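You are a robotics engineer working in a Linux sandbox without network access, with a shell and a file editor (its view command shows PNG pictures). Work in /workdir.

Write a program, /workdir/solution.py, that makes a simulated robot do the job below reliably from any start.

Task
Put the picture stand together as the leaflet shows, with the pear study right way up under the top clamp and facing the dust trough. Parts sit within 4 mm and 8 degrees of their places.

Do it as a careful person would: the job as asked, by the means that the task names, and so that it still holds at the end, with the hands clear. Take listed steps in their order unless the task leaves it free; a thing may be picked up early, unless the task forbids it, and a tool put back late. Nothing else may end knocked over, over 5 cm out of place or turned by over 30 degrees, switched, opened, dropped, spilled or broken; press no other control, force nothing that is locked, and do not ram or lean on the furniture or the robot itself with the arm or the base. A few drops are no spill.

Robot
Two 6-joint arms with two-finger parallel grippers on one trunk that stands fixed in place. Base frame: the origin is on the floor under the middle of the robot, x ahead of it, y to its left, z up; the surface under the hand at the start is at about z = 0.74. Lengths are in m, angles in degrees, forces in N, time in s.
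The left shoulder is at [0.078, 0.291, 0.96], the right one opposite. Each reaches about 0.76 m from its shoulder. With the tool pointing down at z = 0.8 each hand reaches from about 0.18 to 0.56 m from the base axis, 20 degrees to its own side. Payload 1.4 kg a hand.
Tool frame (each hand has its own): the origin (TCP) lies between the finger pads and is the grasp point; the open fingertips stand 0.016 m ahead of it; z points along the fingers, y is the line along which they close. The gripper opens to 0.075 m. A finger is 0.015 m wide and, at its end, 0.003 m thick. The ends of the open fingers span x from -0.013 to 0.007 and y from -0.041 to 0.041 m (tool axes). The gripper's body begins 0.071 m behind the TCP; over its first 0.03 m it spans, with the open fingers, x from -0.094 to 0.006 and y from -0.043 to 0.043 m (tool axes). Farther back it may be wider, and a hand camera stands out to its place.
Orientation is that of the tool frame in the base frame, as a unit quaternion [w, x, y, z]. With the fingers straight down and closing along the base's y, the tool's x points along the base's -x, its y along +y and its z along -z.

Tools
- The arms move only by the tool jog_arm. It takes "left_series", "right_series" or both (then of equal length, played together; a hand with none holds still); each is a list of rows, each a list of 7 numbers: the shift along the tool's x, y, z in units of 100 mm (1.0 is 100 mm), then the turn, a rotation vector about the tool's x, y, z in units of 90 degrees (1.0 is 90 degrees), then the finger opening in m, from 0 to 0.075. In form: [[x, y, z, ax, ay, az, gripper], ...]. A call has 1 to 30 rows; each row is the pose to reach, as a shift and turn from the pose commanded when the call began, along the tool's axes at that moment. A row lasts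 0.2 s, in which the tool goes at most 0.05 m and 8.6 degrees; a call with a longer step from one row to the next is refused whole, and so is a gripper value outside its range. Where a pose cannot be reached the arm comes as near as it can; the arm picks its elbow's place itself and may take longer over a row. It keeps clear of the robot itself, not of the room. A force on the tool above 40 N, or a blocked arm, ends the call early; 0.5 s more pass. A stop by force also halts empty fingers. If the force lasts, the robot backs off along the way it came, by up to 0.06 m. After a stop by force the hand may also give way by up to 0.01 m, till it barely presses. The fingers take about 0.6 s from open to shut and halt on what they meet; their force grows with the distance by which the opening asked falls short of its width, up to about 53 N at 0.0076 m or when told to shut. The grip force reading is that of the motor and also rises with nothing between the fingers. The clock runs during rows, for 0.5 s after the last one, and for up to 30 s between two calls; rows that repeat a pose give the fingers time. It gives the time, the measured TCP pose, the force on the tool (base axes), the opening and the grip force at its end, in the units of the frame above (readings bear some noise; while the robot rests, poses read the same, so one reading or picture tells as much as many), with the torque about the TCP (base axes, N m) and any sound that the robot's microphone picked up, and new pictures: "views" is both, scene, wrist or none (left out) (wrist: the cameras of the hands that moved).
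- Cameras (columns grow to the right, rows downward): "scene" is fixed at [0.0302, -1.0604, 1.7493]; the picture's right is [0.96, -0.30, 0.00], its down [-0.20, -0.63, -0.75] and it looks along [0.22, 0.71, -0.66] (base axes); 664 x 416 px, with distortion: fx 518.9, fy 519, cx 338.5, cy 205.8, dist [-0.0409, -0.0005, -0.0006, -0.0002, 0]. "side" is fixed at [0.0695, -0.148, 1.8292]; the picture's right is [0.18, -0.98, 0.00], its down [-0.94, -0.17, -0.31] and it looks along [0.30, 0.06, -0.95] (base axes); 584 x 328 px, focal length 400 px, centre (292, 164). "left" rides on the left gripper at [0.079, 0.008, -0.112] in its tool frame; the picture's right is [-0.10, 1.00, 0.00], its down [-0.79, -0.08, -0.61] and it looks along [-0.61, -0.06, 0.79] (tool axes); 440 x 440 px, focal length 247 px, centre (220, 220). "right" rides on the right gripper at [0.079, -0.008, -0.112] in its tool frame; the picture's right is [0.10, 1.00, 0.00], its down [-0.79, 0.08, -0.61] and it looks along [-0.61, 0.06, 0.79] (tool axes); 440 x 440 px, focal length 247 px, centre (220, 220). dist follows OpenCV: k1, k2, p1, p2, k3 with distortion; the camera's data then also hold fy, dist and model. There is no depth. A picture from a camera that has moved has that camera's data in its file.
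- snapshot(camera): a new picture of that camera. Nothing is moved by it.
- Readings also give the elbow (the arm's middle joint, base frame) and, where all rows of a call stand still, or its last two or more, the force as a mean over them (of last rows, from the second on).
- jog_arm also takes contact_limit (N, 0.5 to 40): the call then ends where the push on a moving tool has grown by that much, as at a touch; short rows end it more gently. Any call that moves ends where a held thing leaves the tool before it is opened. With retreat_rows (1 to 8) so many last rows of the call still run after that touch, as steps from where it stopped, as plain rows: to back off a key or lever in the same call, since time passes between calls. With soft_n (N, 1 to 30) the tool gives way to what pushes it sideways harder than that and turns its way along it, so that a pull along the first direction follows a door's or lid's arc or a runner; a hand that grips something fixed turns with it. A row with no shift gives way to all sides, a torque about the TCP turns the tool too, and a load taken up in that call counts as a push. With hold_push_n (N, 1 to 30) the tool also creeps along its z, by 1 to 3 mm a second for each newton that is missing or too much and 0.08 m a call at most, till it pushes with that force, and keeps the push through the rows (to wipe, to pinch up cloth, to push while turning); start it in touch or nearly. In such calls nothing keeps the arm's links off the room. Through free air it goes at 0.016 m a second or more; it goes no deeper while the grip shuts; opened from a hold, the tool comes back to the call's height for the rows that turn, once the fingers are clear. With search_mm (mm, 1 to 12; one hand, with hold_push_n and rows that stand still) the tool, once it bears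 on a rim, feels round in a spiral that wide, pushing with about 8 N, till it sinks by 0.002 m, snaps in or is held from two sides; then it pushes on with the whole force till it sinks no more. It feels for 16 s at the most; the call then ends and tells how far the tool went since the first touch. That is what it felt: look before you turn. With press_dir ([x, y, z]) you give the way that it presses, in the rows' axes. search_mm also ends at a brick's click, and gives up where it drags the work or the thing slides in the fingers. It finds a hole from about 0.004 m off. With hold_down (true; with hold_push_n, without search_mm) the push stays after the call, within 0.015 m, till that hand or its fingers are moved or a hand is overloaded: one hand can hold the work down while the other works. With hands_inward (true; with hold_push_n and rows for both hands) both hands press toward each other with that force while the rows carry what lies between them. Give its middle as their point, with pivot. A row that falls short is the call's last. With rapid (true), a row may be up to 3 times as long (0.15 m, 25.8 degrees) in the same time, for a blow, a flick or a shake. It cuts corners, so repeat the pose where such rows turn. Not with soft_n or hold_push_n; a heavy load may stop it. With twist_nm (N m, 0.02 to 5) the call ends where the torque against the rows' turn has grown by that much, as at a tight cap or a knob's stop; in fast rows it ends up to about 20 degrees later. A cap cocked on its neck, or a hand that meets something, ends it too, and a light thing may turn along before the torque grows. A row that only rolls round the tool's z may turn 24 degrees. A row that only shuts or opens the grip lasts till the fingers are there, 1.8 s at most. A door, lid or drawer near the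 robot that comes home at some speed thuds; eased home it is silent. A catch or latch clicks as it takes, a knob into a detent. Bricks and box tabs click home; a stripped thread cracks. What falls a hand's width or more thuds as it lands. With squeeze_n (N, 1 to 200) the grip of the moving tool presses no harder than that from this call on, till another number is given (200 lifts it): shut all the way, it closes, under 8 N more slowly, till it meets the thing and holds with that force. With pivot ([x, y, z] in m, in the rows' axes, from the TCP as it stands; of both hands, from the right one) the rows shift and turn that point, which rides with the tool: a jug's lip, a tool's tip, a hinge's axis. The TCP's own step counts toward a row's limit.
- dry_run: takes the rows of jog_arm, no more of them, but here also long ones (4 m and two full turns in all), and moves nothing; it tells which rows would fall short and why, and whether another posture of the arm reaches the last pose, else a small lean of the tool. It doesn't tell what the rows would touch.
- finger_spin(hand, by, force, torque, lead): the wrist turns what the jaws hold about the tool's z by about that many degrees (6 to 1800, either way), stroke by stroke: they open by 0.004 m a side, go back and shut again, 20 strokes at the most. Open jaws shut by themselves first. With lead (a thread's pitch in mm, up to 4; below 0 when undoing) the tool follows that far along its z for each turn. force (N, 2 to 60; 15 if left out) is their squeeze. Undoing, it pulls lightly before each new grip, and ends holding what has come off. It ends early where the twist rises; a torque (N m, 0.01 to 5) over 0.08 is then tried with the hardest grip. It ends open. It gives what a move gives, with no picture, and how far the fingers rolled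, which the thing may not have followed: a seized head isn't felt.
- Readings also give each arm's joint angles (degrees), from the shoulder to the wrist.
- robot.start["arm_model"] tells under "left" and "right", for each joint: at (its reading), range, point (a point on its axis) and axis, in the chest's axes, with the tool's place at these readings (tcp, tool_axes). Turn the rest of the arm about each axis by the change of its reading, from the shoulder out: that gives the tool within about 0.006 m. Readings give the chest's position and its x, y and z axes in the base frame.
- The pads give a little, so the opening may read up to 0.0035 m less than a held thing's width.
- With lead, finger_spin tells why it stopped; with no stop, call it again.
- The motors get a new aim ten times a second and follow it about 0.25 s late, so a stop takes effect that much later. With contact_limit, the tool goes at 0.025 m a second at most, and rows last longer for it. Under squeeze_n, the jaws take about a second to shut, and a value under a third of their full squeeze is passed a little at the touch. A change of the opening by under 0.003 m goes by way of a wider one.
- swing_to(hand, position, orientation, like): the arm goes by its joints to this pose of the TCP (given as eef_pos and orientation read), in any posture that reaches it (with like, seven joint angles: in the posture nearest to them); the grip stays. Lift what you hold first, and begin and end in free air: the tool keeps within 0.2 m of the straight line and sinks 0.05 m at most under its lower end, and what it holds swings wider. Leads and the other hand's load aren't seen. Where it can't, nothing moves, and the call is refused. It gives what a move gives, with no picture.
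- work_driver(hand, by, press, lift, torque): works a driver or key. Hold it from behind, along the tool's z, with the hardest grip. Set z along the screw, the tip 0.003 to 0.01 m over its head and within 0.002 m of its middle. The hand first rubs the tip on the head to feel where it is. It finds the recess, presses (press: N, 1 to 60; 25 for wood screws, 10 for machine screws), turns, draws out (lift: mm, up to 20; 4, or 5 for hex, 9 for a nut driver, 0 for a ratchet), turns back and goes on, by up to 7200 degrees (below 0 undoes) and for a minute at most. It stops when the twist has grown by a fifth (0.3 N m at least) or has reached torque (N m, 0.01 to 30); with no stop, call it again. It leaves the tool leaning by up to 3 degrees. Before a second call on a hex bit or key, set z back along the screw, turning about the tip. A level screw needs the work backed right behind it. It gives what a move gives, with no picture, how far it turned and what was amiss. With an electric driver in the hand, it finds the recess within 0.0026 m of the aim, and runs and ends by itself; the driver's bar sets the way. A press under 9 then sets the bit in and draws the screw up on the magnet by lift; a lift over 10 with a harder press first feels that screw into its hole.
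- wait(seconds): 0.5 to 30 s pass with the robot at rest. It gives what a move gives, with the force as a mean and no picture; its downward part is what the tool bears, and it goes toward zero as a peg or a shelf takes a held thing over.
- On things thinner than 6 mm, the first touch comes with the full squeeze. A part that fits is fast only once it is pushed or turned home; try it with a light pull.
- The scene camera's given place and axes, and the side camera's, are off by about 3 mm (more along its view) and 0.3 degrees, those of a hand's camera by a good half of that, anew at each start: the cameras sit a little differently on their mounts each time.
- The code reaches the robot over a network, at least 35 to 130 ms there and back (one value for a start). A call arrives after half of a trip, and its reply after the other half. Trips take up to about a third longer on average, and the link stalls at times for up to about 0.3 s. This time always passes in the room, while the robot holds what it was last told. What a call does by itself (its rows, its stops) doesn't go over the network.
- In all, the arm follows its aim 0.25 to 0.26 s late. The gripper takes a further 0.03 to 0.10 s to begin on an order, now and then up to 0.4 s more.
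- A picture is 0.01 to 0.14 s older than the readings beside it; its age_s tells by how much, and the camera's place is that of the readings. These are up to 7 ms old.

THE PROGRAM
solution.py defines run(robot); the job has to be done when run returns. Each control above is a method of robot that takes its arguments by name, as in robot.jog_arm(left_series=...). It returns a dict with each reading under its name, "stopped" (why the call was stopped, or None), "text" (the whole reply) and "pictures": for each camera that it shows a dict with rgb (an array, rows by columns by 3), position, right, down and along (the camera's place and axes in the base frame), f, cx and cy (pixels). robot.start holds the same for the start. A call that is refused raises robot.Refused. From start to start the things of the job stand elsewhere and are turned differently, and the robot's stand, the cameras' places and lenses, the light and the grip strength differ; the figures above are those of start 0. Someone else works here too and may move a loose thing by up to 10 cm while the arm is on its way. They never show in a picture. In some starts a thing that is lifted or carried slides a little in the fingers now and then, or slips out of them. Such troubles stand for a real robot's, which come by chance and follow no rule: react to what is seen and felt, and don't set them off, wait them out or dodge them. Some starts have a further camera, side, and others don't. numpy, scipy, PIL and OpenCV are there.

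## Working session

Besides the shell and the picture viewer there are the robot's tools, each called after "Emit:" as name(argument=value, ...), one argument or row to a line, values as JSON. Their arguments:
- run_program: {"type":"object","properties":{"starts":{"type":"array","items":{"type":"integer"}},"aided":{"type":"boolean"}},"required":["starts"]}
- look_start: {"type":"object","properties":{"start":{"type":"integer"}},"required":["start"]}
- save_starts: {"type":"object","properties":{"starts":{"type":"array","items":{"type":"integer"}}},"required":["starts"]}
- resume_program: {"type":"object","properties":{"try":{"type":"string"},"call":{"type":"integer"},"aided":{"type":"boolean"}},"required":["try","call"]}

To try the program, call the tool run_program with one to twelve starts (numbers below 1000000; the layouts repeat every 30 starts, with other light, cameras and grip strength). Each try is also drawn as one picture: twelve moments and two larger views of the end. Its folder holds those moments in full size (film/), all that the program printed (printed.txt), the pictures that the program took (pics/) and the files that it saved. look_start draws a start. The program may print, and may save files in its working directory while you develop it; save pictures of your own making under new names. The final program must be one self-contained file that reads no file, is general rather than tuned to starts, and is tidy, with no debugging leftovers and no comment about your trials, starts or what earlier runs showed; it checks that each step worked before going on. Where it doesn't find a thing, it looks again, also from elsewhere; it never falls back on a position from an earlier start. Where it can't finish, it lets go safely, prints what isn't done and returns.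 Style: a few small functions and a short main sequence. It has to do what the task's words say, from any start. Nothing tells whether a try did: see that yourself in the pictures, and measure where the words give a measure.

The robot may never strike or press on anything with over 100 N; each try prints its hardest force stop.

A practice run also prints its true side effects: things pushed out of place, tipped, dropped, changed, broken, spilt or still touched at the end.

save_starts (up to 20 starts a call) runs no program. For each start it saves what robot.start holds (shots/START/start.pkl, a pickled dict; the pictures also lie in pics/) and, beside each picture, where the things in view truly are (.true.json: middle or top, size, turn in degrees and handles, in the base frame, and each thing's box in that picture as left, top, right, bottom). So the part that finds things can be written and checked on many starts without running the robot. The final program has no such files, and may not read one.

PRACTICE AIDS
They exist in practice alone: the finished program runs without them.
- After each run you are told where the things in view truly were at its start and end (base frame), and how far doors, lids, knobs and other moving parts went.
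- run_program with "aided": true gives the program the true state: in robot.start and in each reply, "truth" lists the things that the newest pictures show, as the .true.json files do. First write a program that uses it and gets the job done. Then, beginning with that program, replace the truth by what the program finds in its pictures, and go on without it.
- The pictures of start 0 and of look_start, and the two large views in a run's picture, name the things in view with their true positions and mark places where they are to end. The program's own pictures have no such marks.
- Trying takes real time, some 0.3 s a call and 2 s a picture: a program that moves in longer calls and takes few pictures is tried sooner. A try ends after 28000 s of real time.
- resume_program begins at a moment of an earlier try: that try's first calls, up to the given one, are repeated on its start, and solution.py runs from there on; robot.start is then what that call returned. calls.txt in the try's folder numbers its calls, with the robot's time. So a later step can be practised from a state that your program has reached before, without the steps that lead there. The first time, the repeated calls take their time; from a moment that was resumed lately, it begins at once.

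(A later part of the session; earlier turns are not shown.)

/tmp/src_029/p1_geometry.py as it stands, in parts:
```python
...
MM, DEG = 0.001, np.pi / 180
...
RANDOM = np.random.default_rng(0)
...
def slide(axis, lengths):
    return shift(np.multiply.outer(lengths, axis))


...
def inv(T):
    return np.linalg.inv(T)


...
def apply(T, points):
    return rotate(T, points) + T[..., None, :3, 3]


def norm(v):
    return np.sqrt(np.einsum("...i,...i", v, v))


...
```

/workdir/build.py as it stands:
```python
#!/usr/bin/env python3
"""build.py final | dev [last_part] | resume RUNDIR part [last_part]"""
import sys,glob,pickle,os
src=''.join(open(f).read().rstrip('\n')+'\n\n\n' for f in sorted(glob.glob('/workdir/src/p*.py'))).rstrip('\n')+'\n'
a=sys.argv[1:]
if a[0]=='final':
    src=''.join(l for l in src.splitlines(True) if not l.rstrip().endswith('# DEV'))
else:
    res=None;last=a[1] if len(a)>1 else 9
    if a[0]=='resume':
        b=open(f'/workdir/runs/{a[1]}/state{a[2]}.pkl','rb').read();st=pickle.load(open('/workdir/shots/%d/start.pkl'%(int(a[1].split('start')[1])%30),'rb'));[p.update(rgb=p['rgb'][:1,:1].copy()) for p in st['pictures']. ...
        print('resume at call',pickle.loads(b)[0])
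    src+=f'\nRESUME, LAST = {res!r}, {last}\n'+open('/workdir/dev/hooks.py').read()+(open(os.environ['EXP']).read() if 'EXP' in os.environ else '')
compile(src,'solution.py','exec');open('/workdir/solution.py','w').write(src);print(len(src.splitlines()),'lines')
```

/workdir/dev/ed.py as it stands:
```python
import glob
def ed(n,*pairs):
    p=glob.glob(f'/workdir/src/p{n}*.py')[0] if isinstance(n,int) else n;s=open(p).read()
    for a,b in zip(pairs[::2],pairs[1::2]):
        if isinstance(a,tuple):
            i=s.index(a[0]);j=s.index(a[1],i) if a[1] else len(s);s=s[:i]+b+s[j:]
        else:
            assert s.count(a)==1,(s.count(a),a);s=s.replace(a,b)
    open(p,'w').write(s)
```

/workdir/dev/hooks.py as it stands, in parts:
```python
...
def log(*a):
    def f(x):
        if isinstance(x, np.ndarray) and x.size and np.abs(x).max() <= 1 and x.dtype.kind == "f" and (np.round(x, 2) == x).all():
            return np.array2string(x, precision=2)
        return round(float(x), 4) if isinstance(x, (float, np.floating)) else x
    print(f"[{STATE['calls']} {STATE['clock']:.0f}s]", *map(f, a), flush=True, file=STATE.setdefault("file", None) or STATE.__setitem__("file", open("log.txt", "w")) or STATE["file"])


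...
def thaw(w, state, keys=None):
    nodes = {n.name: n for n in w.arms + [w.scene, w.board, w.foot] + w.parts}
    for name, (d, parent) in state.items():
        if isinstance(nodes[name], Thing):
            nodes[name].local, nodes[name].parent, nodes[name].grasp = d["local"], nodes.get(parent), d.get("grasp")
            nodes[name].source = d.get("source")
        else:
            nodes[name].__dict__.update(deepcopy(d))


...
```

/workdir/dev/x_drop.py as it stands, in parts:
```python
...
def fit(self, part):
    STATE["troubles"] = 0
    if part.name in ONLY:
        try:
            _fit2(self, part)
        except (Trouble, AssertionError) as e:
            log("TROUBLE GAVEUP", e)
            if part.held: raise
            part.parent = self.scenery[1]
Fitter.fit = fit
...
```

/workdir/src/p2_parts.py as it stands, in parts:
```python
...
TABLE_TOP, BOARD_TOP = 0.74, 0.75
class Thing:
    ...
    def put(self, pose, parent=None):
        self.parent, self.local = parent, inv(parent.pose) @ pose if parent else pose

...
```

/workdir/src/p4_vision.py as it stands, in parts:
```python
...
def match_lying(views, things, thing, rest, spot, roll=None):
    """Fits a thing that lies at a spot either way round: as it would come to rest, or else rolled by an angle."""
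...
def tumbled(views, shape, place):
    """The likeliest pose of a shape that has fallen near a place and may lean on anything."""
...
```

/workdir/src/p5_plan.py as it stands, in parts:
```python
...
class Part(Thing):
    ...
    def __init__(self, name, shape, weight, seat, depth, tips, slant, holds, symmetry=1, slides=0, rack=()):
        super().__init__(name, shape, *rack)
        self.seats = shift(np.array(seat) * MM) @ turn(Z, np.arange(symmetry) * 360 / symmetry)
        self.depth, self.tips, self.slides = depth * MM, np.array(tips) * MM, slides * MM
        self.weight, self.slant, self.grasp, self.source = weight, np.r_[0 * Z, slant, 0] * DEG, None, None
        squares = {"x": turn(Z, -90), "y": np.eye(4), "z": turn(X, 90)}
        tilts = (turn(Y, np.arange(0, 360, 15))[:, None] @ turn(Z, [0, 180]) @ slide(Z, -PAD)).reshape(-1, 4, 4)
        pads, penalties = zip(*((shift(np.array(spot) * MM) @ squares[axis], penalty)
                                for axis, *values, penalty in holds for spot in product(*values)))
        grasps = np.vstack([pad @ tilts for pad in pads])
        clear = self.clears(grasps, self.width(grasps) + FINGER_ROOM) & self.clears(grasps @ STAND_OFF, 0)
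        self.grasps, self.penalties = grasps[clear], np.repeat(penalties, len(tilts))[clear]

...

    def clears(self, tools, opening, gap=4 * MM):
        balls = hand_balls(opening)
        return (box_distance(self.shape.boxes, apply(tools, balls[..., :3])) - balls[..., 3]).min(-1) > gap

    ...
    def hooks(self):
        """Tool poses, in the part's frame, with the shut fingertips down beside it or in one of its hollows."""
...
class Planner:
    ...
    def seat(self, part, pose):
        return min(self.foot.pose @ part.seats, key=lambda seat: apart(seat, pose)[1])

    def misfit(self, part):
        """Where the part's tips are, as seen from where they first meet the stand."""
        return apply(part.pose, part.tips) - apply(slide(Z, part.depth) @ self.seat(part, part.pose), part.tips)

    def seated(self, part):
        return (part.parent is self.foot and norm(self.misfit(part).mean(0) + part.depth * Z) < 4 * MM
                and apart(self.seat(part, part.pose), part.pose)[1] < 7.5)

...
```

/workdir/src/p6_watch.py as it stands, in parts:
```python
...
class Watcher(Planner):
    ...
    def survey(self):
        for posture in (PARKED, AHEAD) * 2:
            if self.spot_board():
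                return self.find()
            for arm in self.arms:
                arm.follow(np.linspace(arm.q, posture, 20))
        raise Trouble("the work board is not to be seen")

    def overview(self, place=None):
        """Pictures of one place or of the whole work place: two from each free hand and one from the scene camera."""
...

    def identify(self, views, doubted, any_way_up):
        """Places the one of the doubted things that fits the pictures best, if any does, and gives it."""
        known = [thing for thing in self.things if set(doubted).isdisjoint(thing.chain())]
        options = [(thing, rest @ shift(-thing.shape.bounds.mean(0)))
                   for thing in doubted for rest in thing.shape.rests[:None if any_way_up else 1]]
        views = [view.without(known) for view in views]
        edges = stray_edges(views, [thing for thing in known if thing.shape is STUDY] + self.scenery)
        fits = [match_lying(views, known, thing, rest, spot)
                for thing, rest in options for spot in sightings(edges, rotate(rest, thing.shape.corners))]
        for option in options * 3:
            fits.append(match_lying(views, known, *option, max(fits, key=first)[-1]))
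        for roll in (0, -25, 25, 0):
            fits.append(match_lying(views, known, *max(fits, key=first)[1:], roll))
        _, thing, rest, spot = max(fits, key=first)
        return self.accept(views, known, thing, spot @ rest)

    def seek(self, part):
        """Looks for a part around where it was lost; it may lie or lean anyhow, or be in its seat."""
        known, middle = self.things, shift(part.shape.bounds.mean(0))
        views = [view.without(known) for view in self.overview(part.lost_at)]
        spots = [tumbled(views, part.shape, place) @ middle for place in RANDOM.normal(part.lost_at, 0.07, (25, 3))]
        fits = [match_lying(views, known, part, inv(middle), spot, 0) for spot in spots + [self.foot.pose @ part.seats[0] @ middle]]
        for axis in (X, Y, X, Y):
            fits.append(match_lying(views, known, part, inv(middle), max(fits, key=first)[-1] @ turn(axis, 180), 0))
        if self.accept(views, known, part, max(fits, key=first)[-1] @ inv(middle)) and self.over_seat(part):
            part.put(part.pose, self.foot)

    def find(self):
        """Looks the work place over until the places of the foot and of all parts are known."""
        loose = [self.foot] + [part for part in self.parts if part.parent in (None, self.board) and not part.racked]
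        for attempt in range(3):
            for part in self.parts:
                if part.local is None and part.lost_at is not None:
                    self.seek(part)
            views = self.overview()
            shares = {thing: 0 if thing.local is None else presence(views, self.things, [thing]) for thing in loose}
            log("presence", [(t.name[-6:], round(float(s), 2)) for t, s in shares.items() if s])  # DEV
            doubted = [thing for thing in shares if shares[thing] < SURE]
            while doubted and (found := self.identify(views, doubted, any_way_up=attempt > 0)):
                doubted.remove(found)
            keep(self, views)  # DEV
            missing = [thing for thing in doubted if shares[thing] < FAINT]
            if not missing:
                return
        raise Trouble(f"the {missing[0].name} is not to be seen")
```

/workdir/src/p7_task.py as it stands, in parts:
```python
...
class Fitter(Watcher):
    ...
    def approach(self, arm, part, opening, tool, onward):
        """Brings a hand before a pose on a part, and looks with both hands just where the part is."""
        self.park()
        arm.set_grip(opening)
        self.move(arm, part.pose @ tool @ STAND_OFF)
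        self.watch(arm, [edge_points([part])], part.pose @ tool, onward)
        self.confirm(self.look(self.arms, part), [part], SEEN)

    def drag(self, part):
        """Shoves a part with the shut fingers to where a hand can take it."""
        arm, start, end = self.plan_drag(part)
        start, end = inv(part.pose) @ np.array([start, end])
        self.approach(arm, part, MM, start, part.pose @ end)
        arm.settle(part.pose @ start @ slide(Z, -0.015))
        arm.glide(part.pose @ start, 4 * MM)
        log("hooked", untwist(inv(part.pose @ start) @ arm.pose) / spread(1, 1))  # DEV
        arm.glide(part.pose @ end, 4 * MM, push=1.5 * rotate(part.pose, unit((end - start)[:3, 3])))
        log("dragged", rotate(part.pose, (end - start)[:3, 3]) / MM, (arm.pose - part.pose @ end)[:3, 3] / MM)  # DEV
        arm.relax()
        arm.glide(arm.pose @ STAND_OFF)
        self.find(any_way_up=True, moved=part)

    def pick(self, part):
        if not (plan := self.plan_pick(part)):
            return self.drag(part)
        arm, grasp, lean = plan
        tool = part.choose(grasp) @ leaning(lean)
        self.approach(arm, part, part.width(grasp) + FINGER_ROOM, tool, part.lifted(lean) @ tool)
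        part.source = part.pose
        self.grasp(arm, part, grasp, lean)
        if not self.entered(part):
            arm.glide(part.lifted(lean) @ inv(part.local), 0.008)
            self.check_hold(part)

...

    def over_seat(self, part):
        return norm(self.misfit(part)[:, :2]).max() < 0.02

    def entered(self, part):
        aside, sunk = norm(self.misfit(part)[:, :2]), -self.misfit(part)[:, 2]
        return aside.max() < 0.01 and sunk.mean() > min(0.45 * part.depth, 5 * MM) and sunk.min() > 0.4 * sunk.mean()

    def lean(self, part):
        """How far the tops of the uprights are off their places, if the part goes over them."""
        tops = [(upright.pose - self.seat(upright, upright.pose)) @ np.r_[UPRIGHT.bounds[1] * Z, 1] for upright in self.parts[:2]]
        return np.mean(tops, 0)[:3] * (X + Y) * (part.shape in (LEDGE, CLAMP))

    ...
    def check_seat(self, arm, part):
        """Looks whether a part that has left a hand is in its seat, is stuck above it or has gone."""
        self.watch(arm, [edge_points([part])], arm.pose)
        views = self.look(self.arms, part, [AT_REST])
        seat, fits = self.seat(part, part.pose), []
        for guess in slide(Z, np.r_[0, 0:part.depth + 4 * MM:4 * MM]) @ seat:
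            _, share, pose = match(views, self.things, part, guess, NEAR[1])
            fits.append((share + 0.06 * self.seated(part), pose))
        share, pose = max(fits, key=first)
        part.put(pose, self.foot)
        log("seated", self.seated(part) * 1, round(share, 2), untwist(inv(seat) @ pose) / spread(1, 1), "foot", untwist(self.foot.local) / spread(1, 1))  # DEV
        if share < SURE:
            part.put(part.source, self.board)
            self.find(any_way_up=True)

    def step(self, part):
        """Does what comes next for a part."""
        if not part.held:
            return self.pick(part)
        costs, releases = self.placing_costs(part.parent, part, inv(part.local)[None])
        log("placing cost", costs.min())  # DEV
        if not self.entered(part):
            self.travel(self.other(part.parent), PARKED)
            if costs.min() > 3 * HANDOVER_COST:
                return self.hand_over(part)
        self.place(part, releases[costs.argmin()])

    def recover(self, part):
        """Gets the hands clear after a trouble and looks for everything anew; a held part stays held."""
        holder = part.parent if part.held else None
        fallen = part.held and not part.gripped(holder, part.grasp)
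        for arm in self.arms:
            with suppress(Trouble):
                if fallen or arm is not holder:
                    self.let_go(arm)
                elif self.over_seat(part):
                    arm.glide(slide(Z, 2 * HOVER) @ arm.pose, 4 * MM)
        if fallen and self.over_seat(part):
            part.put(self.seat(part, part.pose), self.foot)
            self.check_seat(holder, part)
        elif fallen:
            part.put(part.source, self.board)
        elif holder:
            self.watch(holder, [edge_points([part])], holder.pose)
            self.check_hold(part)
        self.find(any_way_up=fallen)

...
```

```bash
cd /workdir/dev; ../py - <<'E'
from ed import ed
ed(6,("    def seek(","    def find("),'''    def seek(self, part):
        """Looks for a part around where it was lost; it may lie or lean anyhow, or be in its seat."""
        def guesses(views):
            places = RANDOM.normal(part.lost_at, 0.07, (25, 3))
            return [self.foot.pose @ part.seats[0]] + [tumbled(views, part.shape, place) for place in places]

        if self.identify(self.overview(part.lost_at), [part], True, guesses) and self.over_seat(part):
            part.put(part.pose, self.foot)

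''',"def identify(self, views, doubted, any_way_up):","def identify(self, views, doubted, any_way_up, guesses=lambda views: []):",
"        for option in options * 3:","        fits += [match_lying(views, known, *options[0], pose @ inv(options[0][1]), 0) for pose in guesses(views)]\n        for option in options * 3:",
"for roll in (0, -25, 25, 0):","for roll in (0, 180, -25, 25, 0):")
ed(5,"self.grasp, self.source =","self.grasp, self.lost_at =",
"    def clears(",'''    def lose(self):
        self.lost_at = np.r_[apply(self.pose, self.shape.bounds).mean(0)[:2], BOARD_TOP]
        self.put(None)

    def clears(''',
"    def seated(",'''    def over_seat(self, part):
        return norm(self.misfit(part)[:, :2]).max() < 0.02

    def entered(self, part):
        aside, sunk = norm(self.misfit(part)[:, :2]), -self.misfit(part)[:, 2]
        return aside.max() < 0.01 and sunk.mean() > min(0.45 * part.depth, 5 * MM) and sunk.min() > 0.4 * sunk.mean()

    def seated(''')
ed(7,("    def over_seat(","    def lean("),"","        self.find(any_way_up=True, moved=part)\n","        part.lose()\n","        part.source = part.pose\n","",
"            part.put(part.source, self.board)\n            self.find(any_way_up=True)\n","            part.lose()\n",
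"        elif fallen:\n            part.put(part.source, self.board)\n","        elif fallen:\n            part.lose()\n","self.find(any_way_up=fallen)","self.find()",
"        if not part.held:\n            return self.pick(part)","        if part.local is None:\n            return self.find()\n        if not part.held:\n            return self.pick(part)")
ed('/workdir/dev/hooks.py','nodes[name].source = d.get("source")','nodes[name].lost_at = d.get("lost_at")')
ed('/workdir/dev/x_drop.py','part.parent = self.scenery[1]','part.put(slide(X, 5), self.scenery[1])')
E
cd ..; sed -i 's/^ONLY = .*/ONLY = ("pear study",)/' dev/x_drop.py; EXP=dev/x_drop.py ./build.py dev; cat > dev/q <<'E'
#!/bin/bash
for r in "$@"; do echo -n "## ${r##*start} "; grep -E "dropping|TROUBLE|identify|approach.*lean|dragged|seated|True$|closed|LINED|picture|STOPPED|Error|plan_hand" $r/log.txt | grep -vE "FORCED|${X:-zzz}" | tail -n +${F:-4} | sed -E 's/ z\[.*x\[[^]]*\]//; s/ [0-9]+s\]//; s/ +/ /g; s/\.[0-9]( |\])/\1/g; s/upright|pear |dust |top |the //g; s/identify/id/; s/TROUBLE/T/; s/is not where it should be/absent/; s/ foot .*//; s/\[\(.., //' | cut -c1-${W:-70} | head -${N:-22} | tr '\n' ';'; echo; done
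E
chmod +x dev/q
```

```text
1794 lines
```

Emit:
run_program(
  starts=[60,61,62,63,64,65],
  aided=true,
)

```text
start 60: the program ran to its end; ended at 573 s after 350 calls; force stops 0; side effects: stand study is still touched; picture: runs/034_start60/film.png
truly, at the start (base frame, m): square upright middle [0.518, 0.16, 0.864], turned -90.0 degrees; square upright middle [0.518, 0.07, 0.864], turned -90.0 degrees; grooved ledge middle [0.256, 0.179, 0.758], turned -89.0 degrees; small pear study middle [0.493, -0.415, 0.819], turned -90.0 degrees; top clamp middle [0.413, 0.11, 0.768], turned -90.0 degrees; dust trough middle [0.306, -0.456, 0.761], turned -53.0 degrees; picture stand work board middle [0.413, -0.15, 0.76], turned -90.0 degrees; stand foot middle [0.433, -0.15, 0.779], turned -90.0 degrees
truly, at the end (base frame, m): square upright middle [0.518, 0.16, 0.864], turned -90.0 degrees; square upright middle [0.518, 0.07, 0.864], turned -90.0 degrees; grooved ledge middle [0.256, 0.179, 0.758], turned -89.0 degrees; small pear study middle [0.439, -0.15, 0.921], turned -90.0 degrees; top clamp middle [0.413, 0.11, 0.768], turned -90.0 degrees; dust trough middle [0.306, -0.456, 0.761], turned -53.0 degrees; stand foot middle [0.433, -0.15, 0.779], turned -90.0 degrees; picture stand work board middle [0.413, -0.15, 0.76], turned -90.0 degrees; leaflet middle [0.698, -0.209, 0.873], turned -89.0 degrees

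start 61: the program ran to its end; ended at 770 s after 514 calls; force stops 0; side effects: stand study is still touched; picture: runs/034_start61/film.png
truly, at the start (base frame, m): square upright middle [0.568, 0.16, 0.864], turned -90.0 degrees; square upright middle [0.568, 0.07, 0.864], turned -90.0 degrees; grooved ledge middle [0.298, 0.011, 0.757], turned 93.0 degrees; small pear study middle [0.543, -0.415, 0.819], turned -90.0 degrees; top clamp middle [0.473, 0.222, 0.764], turned 178.0 degrees; dust trough middle [0.336, -0.344, 0.761], turned 103.0 degrees; stand foot middle [0.483, -0.15, 0.779], turned -90.0 degrees; picture stand work board middle [0.463, -0.15, 0.76], turned -90.0 degrees
truly, at the end (base frame, m): square upright middle [0.568, 0.16, 0.864], turned -90.0 degrees; square upright middle [0.568, 0.07, 0.864], turned -90.0 degrees; grooved ledge middle [0.298, 0.011, 0.757], turned 93.0 degrees; small pear study middle [0.487, -0.152, 0.925], turned 90.0 degrees; top clamp middle [0.473, 0.222, 0.764], turned 178.0 degrees; dust trough middle [0.334, -0.345, 0.761], turned 105.0 degrees; stand foot middle [0.483, -0.15, 0.779], turned -90.0 degrees; picture stand work board middle [0.463, -0.15, 0.76], turned -90.0 degrees; leaflet middle [0.778, -0.159, 0.873], turned -92.0 degrees

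start 62: the program ran to its end; ended at 508 s after 295 calls; force stops 0; side effects: stand study is still touched; picture: runs/034_start62/film.png
truly, at the start (base frame, m): square upright middle [0.568, 0.11, 0.864], turned -90.0 degrees; square upright middle [0.568, 0.02, 0.864], turned -90.0 degrees; grooved ledge middle [0.327, 0.03, 0.766], turned -86.0 degrees; small pear study middle [0.543, -0.465, 0.819], turned -90.0 degrees; top clamp middle [0.463, 0.06, 0.768], turned -90.0 degrees; dust trough middle [0.429, -0.433, 0.761], turned 78.0 degrees; stand foot middle [0.483, -0.2, 0.779], turned -90.0 degrees; picture stand work board middle [0.463, -0.2, 0.76], turned -90.0 degrees
truly, at the end (base frame, m): square upright middle [0.568, 0.11, 0.864], turned -90.0 degrees; square upright middle [0.568, 0.02, 0.864], turned -90.0 degrees; grooved ledge middle [0.327, 0.03, 0.766], turned -86.0 degrees; small pear study middle [0.486, -0.201, 0.919], turned -90.0 degrees; top clamp middle [0.463, 0.06, 0.768], turned -90.0 degrees; dust trough middle [0.429, -0.433, 0.761], turned 78.0 degrees; stand foot middle [0.483, -0.2, 0.779], turned -90.0 degrees; picture stand work board middle [0.463, -0.2, 0.76], turned -90.0 degrees; leaflet middle [0.733, -0.164, 0.873], turned -90.0 degrees

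start 63: the program ran to its end; ended at 410 s after 262 calls; force stops 0; side effects: stand study is still touched; picture: runs/034_start63/film.png
truly, at the start (base frame, m): square upright middle [0.568, 0.21, 0.864], turned -90.0 degrees; square upright middle [0.568, 0.12, 0.864], turned -90.0 degrees; grooved ledge middle [0.38, 0.226, 0.767], turned -110.0 degrees; small pear study middle [0.543, -0.365, 0.819], turned -90.0 degrees; top clamp middle [0.496, 0.244, 0.768], turned 95.0 degrees; dust trough middle [0.386, -0.335, 0.761], turned 150.0 degrees; picture stand work board middle [0.463, -0.1, 0.76], turned -90.0 degrees; stand foot middle [0.483, -0.1, 0.779], turned -90.0 degrees
truly, at the end (base frame, m): square upright middle [0.568, 0.21, 0.864], turned -90.0 degrees; square upright middle [0.568, 0.12, 0.864], turned -90.0 degrees; grooved ledge middle [0.38, 0.226, 0.767], turned -110.0 degrees; small pear study middle [0.487, -0.098, 0.914], turned -90.0 degrees; top clamp middle [0.497, 0.244, 0.768], turned 95.0 degrees; dust trough middle [0.386, -0.335, 0.761], turned 150.0 degrees; stand foot middle [0.483, -0.1, 0.779], turned -90.0 degrees; picture stand work board middle [0.463, -0.1, 0.76], turned -90.0 degrees; leaflet middle [0.767, -0.105, 0.873], turned -98.0 degrees

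start 64: the program ran to its end; ended at 441 s after 281 calls; force stops 0; side effects: none; picture: runs/034_start64/film.png
truly, at the start (base frame, m): square upright middle [0.518, 0.11, 0.864], turned -90.0 degrees; square upright middle [0.518, 0.02, 0.864], turned -90.0 degrees; grooved ledge middle [0.276, 0.019, 0.766], turned -70.0 degrees; small pear study middle [0.493, -0.465, 0.819], turned -90.0 degrees; top clamp middle [0.413, 0.06, 0.768], turned -90.0 degrees; dust trough middle [0.276, -0.446, 0.761], turned 83.0 degrees; stand foot middle [0.433, -0.2, 0.779], turned -90.0 degrees; picture stand work board middle [0.413, -0.2, 0.76], turned -90.0 degrees
truly, at the end (base frame, m): square upright middle [0.518, 0.11, 0.864], turned -90.0 degrees; square upright middle [0.518, 0.02, 0.864], turned -90.0 degrees; grooved ledge middle [0.276, 0.019, 0.766], turned -70.0 degrees; small pear study middle [0.394, -0.447, 0.752], turned -90.0 degrees; top clamp middle [0.413, 0.06, 0.768], turned -90.0 degrees; dust trough middle [0.276, -0.446, 0.761], turned 83.0 degrees; stand foot middle [0.433, -0.2, 0.779], turned -90.0 degrees; picture stand work board middle [0.413, -0.2, 0.76], turned -90.0 degrees

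start 65: the program ran to its end; ended at 648 s after 388 calls; force stops 0; side effects: none; picture: runs/034_start65/film.png
truly, at the start (base frame, m): square upright middle [0.518, 0.21, 0.864], turned -90.0 degrees; square upright middle [0.518, 0.12, 0.864], turned -90.0 degrees; grooved ledge middle [0.289, 0.16, 0.765], turned -61.0 degrees; small pear study middle [0.493, -0.365, 0.819], turned -90.0 degrees; top clamp middle [0.451, 0.25, 0.767], turned 80.0 degrees; dust trough middle [0.3, -0.229, 0.761], turned -89.0 degrees; stand foot middle [0.433, -0.1, 0.779], turned -90.0 degrees; picture stand work board middle [0.413, -0.1, 0.76], turned -90.0 degrees
truly, at the end (base frame, m): square upright middle [0.518, 0.21, 0.864], turned -90.0 degrees; square upright middle [0.518, 0.12, 0.864], turned -90.0 degrees; grooved ledge middle [0.289, 0.16, 0.765], turned -61.0 degrees; small pear study middle [0.406, -0.36, 0.752], turned -91.0 degrees; top clamp middle [0.451, 0.25, 0.767], turned 80.0 degrees; dust trough middle [0.3, -0.229, 0.761], turned -89.0 degrees; picture stand work board middle [0.413, -0.1, 0.76], turned -90.0 degrees; stand foot middle [0.433, -0.1, 0.779], turned -90.0 degrees
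```

```bash
cd /workdir && ls runs | tail -20 && wc -l src/*.py && cat dev/q && N=30 W=220 dev/q runs/034_*
```

```text
029_start77
029_start81
029_start98
030_start98
031_start98
032_start98
033_start60
033_start61
033_start62
033_start63
033_start64
033_start65
033_start66
033_start67
034_start60
034_start61
034_start62
034_start63
034_start64
034_start65
   94 src/p1_geometry.py
  131 src/p2_parts.py
  274 src/p3_arm.py
  287 src/p4_vision.py
  356 src/p5_plan.py
  170 src/p6_watch.py
  308 src/p7_task.py
 1620 total
#!/bin/bash
for r in "$@"; do echo -n "## ${r##*start} "; grep -E "dropping|TROUBLE|identify|approach.*lean|dragged|seated|True$|closed|LINED|picture|STOPPED|Error|plan_hand" $r/log.txt | grep -vE "FORCED|${X:-zzz}" | tail -n +${F:-4} | sed -E 's/ z\[.*x\[[^]]*\]//; s/ [0-9]+s\]//; s/ +/ /g; s/\.[0-9]( |\])/\1/g; s/upright|pear |dust |top |the //g; s/identify/id/; s/TROUBLE/T/; s/is not where it should be/absent/; s/ foot .*//; s/\[\(.., //' | cut -c1-${W:-70} | head -${N:-22} | tr '\n' ';'; echo; done
## 60 [36 approach 5 right pad[0, 20, 43] lean -4;[55 closed 0.0046 [-0 -2 -0 0 -0 -0];[68 dropping at [ 507 -399 1080];[117 id study 173, 0.76), 120] [ 565 -441 784 0 -120 1];[145 approach 104 right pad[0, -75, 63] lean 36;[145 drag right pad[6, 100, 43] -19 [ -0 -45 0] [-28 -34 4 6 28 -2] True;[168 dragged [ -0 -45 -0] [ 0 -4 1];[196 id study 113, 0.83), 71] [ 560 -485 783 92 -0 154];[228 approach 114 right pad[0, -88, -25] lean -36;[251 closed 0.0067 [ -7 -13 -3 2 -0 0];[258 plan_handover study 7 pad[0, 75, 0];[273 picture 1025 0.02 0.45;[273 T study is other way round;[302 plan_handover study 6 pad[0, 75, 51];[329 closed 0.0044 [ 0 -0 0 -0 0 0];[350 picture 999 0.46 -0.65;[350 STUDY LINED UP; self.line_up(part, release); log("STUDY LINED UP"); raise ZeroDivisionError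;ZeroDivisionError;
## 61 [36 approach 6 right pad[0, 45, 43] lean -4;[63 closed 0.0044 [-0 -4 1 0 -0 -0];[70 picture 969 0.39 -0.75;[76 dropping at [ 520 -188 979];[123 id study 242, 0.81), 146] [ 391 -179 770 -99 44 78];[157 approach 105 left pad[0, -25, 63] lean -36;[176 closed 0.0001 [-0 0 -1 -0 -0 -0];[176 T fingers missed study;[224 id study 96, 0.85), 61] [ 136 -481 744 -0 -82 0];[224 approach 49 right pad[0, -88, 50] lean -20;[241 T study absent;[291 id study 171, 0.79), 113] [ 394 -189 771 51 69 -41];[291 approach 74 right pad[0, -50, 63] lean 28;[318 closed 0.007 [-2 9 -0 -1 -0 0];[329 plan_handover study 4 pad[0, 75, 0];[352 closed 0.0042 [ 0 -0 -0 0 0 -0];[371 picture 825 0.02 -0.34;[371 T study is other way round;[402 plan_handover study 17 pad[0, 20, 51];[421 closed 0.0043 [ 0 0 0 -0 0 0];[433 plan_handover study 9 pad[0, 75, 0];[458 closed 0.0043 [ 1 0 -0 -0 0 0];[470 plan_handover study 4 pad[0, 20, 51];[493 closed 0.0045 [ 1 -0 -0 0 0 0];[514 picture 986 0.43 0.54;[514 T study is other way round;[514 T GAVEUP too many troubles; self.line_up(part, release); log("STUDY LINED UP"); raise ZeroDivisionError;AssertionError: too many troubles;
## 62 [36 approach 8 right pad[0, 45, 43] lean 4;[67 closed 0.0044 [ 0 1 0 -0 -0 -0];[74 picture 976 0.41 -0.7;[80 dropping at [ 532 -198 944];[127 id study 181, 0.72), 114] [ 460 -256 793 112 34 -76];[155 id study -11, 0.42), -4] [524 -13 800 -47 -50 -79];[183 id study 201, 0.82), 134] [ 460 -256 793 112 34 -76];[213 approach 50 left pad[0, 50, -63] lean -20;[236 closed 0.0038 [ -3 -12 1 2 -0 0];[240 STOPPED stopped in row 14 (left hand): arm was blocked; commanded pose is now measured one;[240 T stopped in row 14 (left hand): arm was blocked; commanded pose is now measured one;[249 picture 998 0.04 0.22;[249 T in recover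 study is other way round;[251 plan_handover study 7 pad[0, 20, 51];[272 closed 0.0043 [-0 -0 0 0 -0 -0];[295 picture 604 0.42 -0.78;[295 STUDY LINED UP; self.line_up(part, release); log("STUDY LINED UP"); raise ZeroDivisionError;ZeroDivisionError;
## 63 [36 approach 5 right pad[0, 20, 43] lean -4;[57 closed 0.0045 [ 0 -3 -0 0 -0 -0];[64 picture 986 0.46 -0.76;[70 dropping at [ 481 -300 900];[121 id study 293, 0.84), 199] [ 419 -310 774 119 15 -119];[155 approach 34 left pad[0, -75, 25] lean 20;[178 closed 0.0045 [ 3 32 1 -5 0 2];[185 picture 771 0.02 -0.61;[185 T study is other way round;[218 plan_handover study 4 pad[0, 0, 51];[243 closed 0.0044 [ 0 0 -0 0 0 0];[262 picture 980 0.42 -0.8;[262 STUDY LINED UP; self.line_up(part, release); log("STUDY LINED UP"); raise ZeroDivisionError;ZeroDivisionError;
## 64 [34 approach 4 right pad[0, 0, 43] lean 0;[57 closed 0.0045 [-0 1 -0 -0 -0 -0];[70 dropping at [ 467 -442 878];[119 id study 194, 0.91), 134] [ 389 -444 752 0 89 -0];[149 T no hand can take study;[197 T no hand can take study;[239 T no hand can take study;[281 T no hand can take study;[281 T GAVEUP too many troubles;
## 65 [36 approach 4 right pad[0, 0, 43] lean 0;[59 closed 0.0043 [ 0 -0 -0 0 0 0];[66 picture 959 0.42 -0.75;[72 dropping at [ 486 -356 873];[123 id study 238, 0.84), 128] [ 414 -357 764 -137 0 115];[157 approach 108 left pad[0, -88, 50] lean 36;[157 drag right pad[-6, 28, -73] -18 [-45 0 0] [ -4 -8 35 7 -18 0] True;[178 dragged [-45 0 -0] [-12 4 -7];[216 id study 227, 0.89), 137] [ 408 -356 752 0 89 -0];[248 T no hand can take study;[292 id trough 139, 0.69), 73] [ 302 -225 759 -1 0 -179];[292 T no hand can take study;[340 id trough 246, 0.75), 113] [ 301 -225 760 -0 -0 1];[340 T no hand can take study;[388 T no hand can take study;[388 T GAVEUP too many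 troubles;
```

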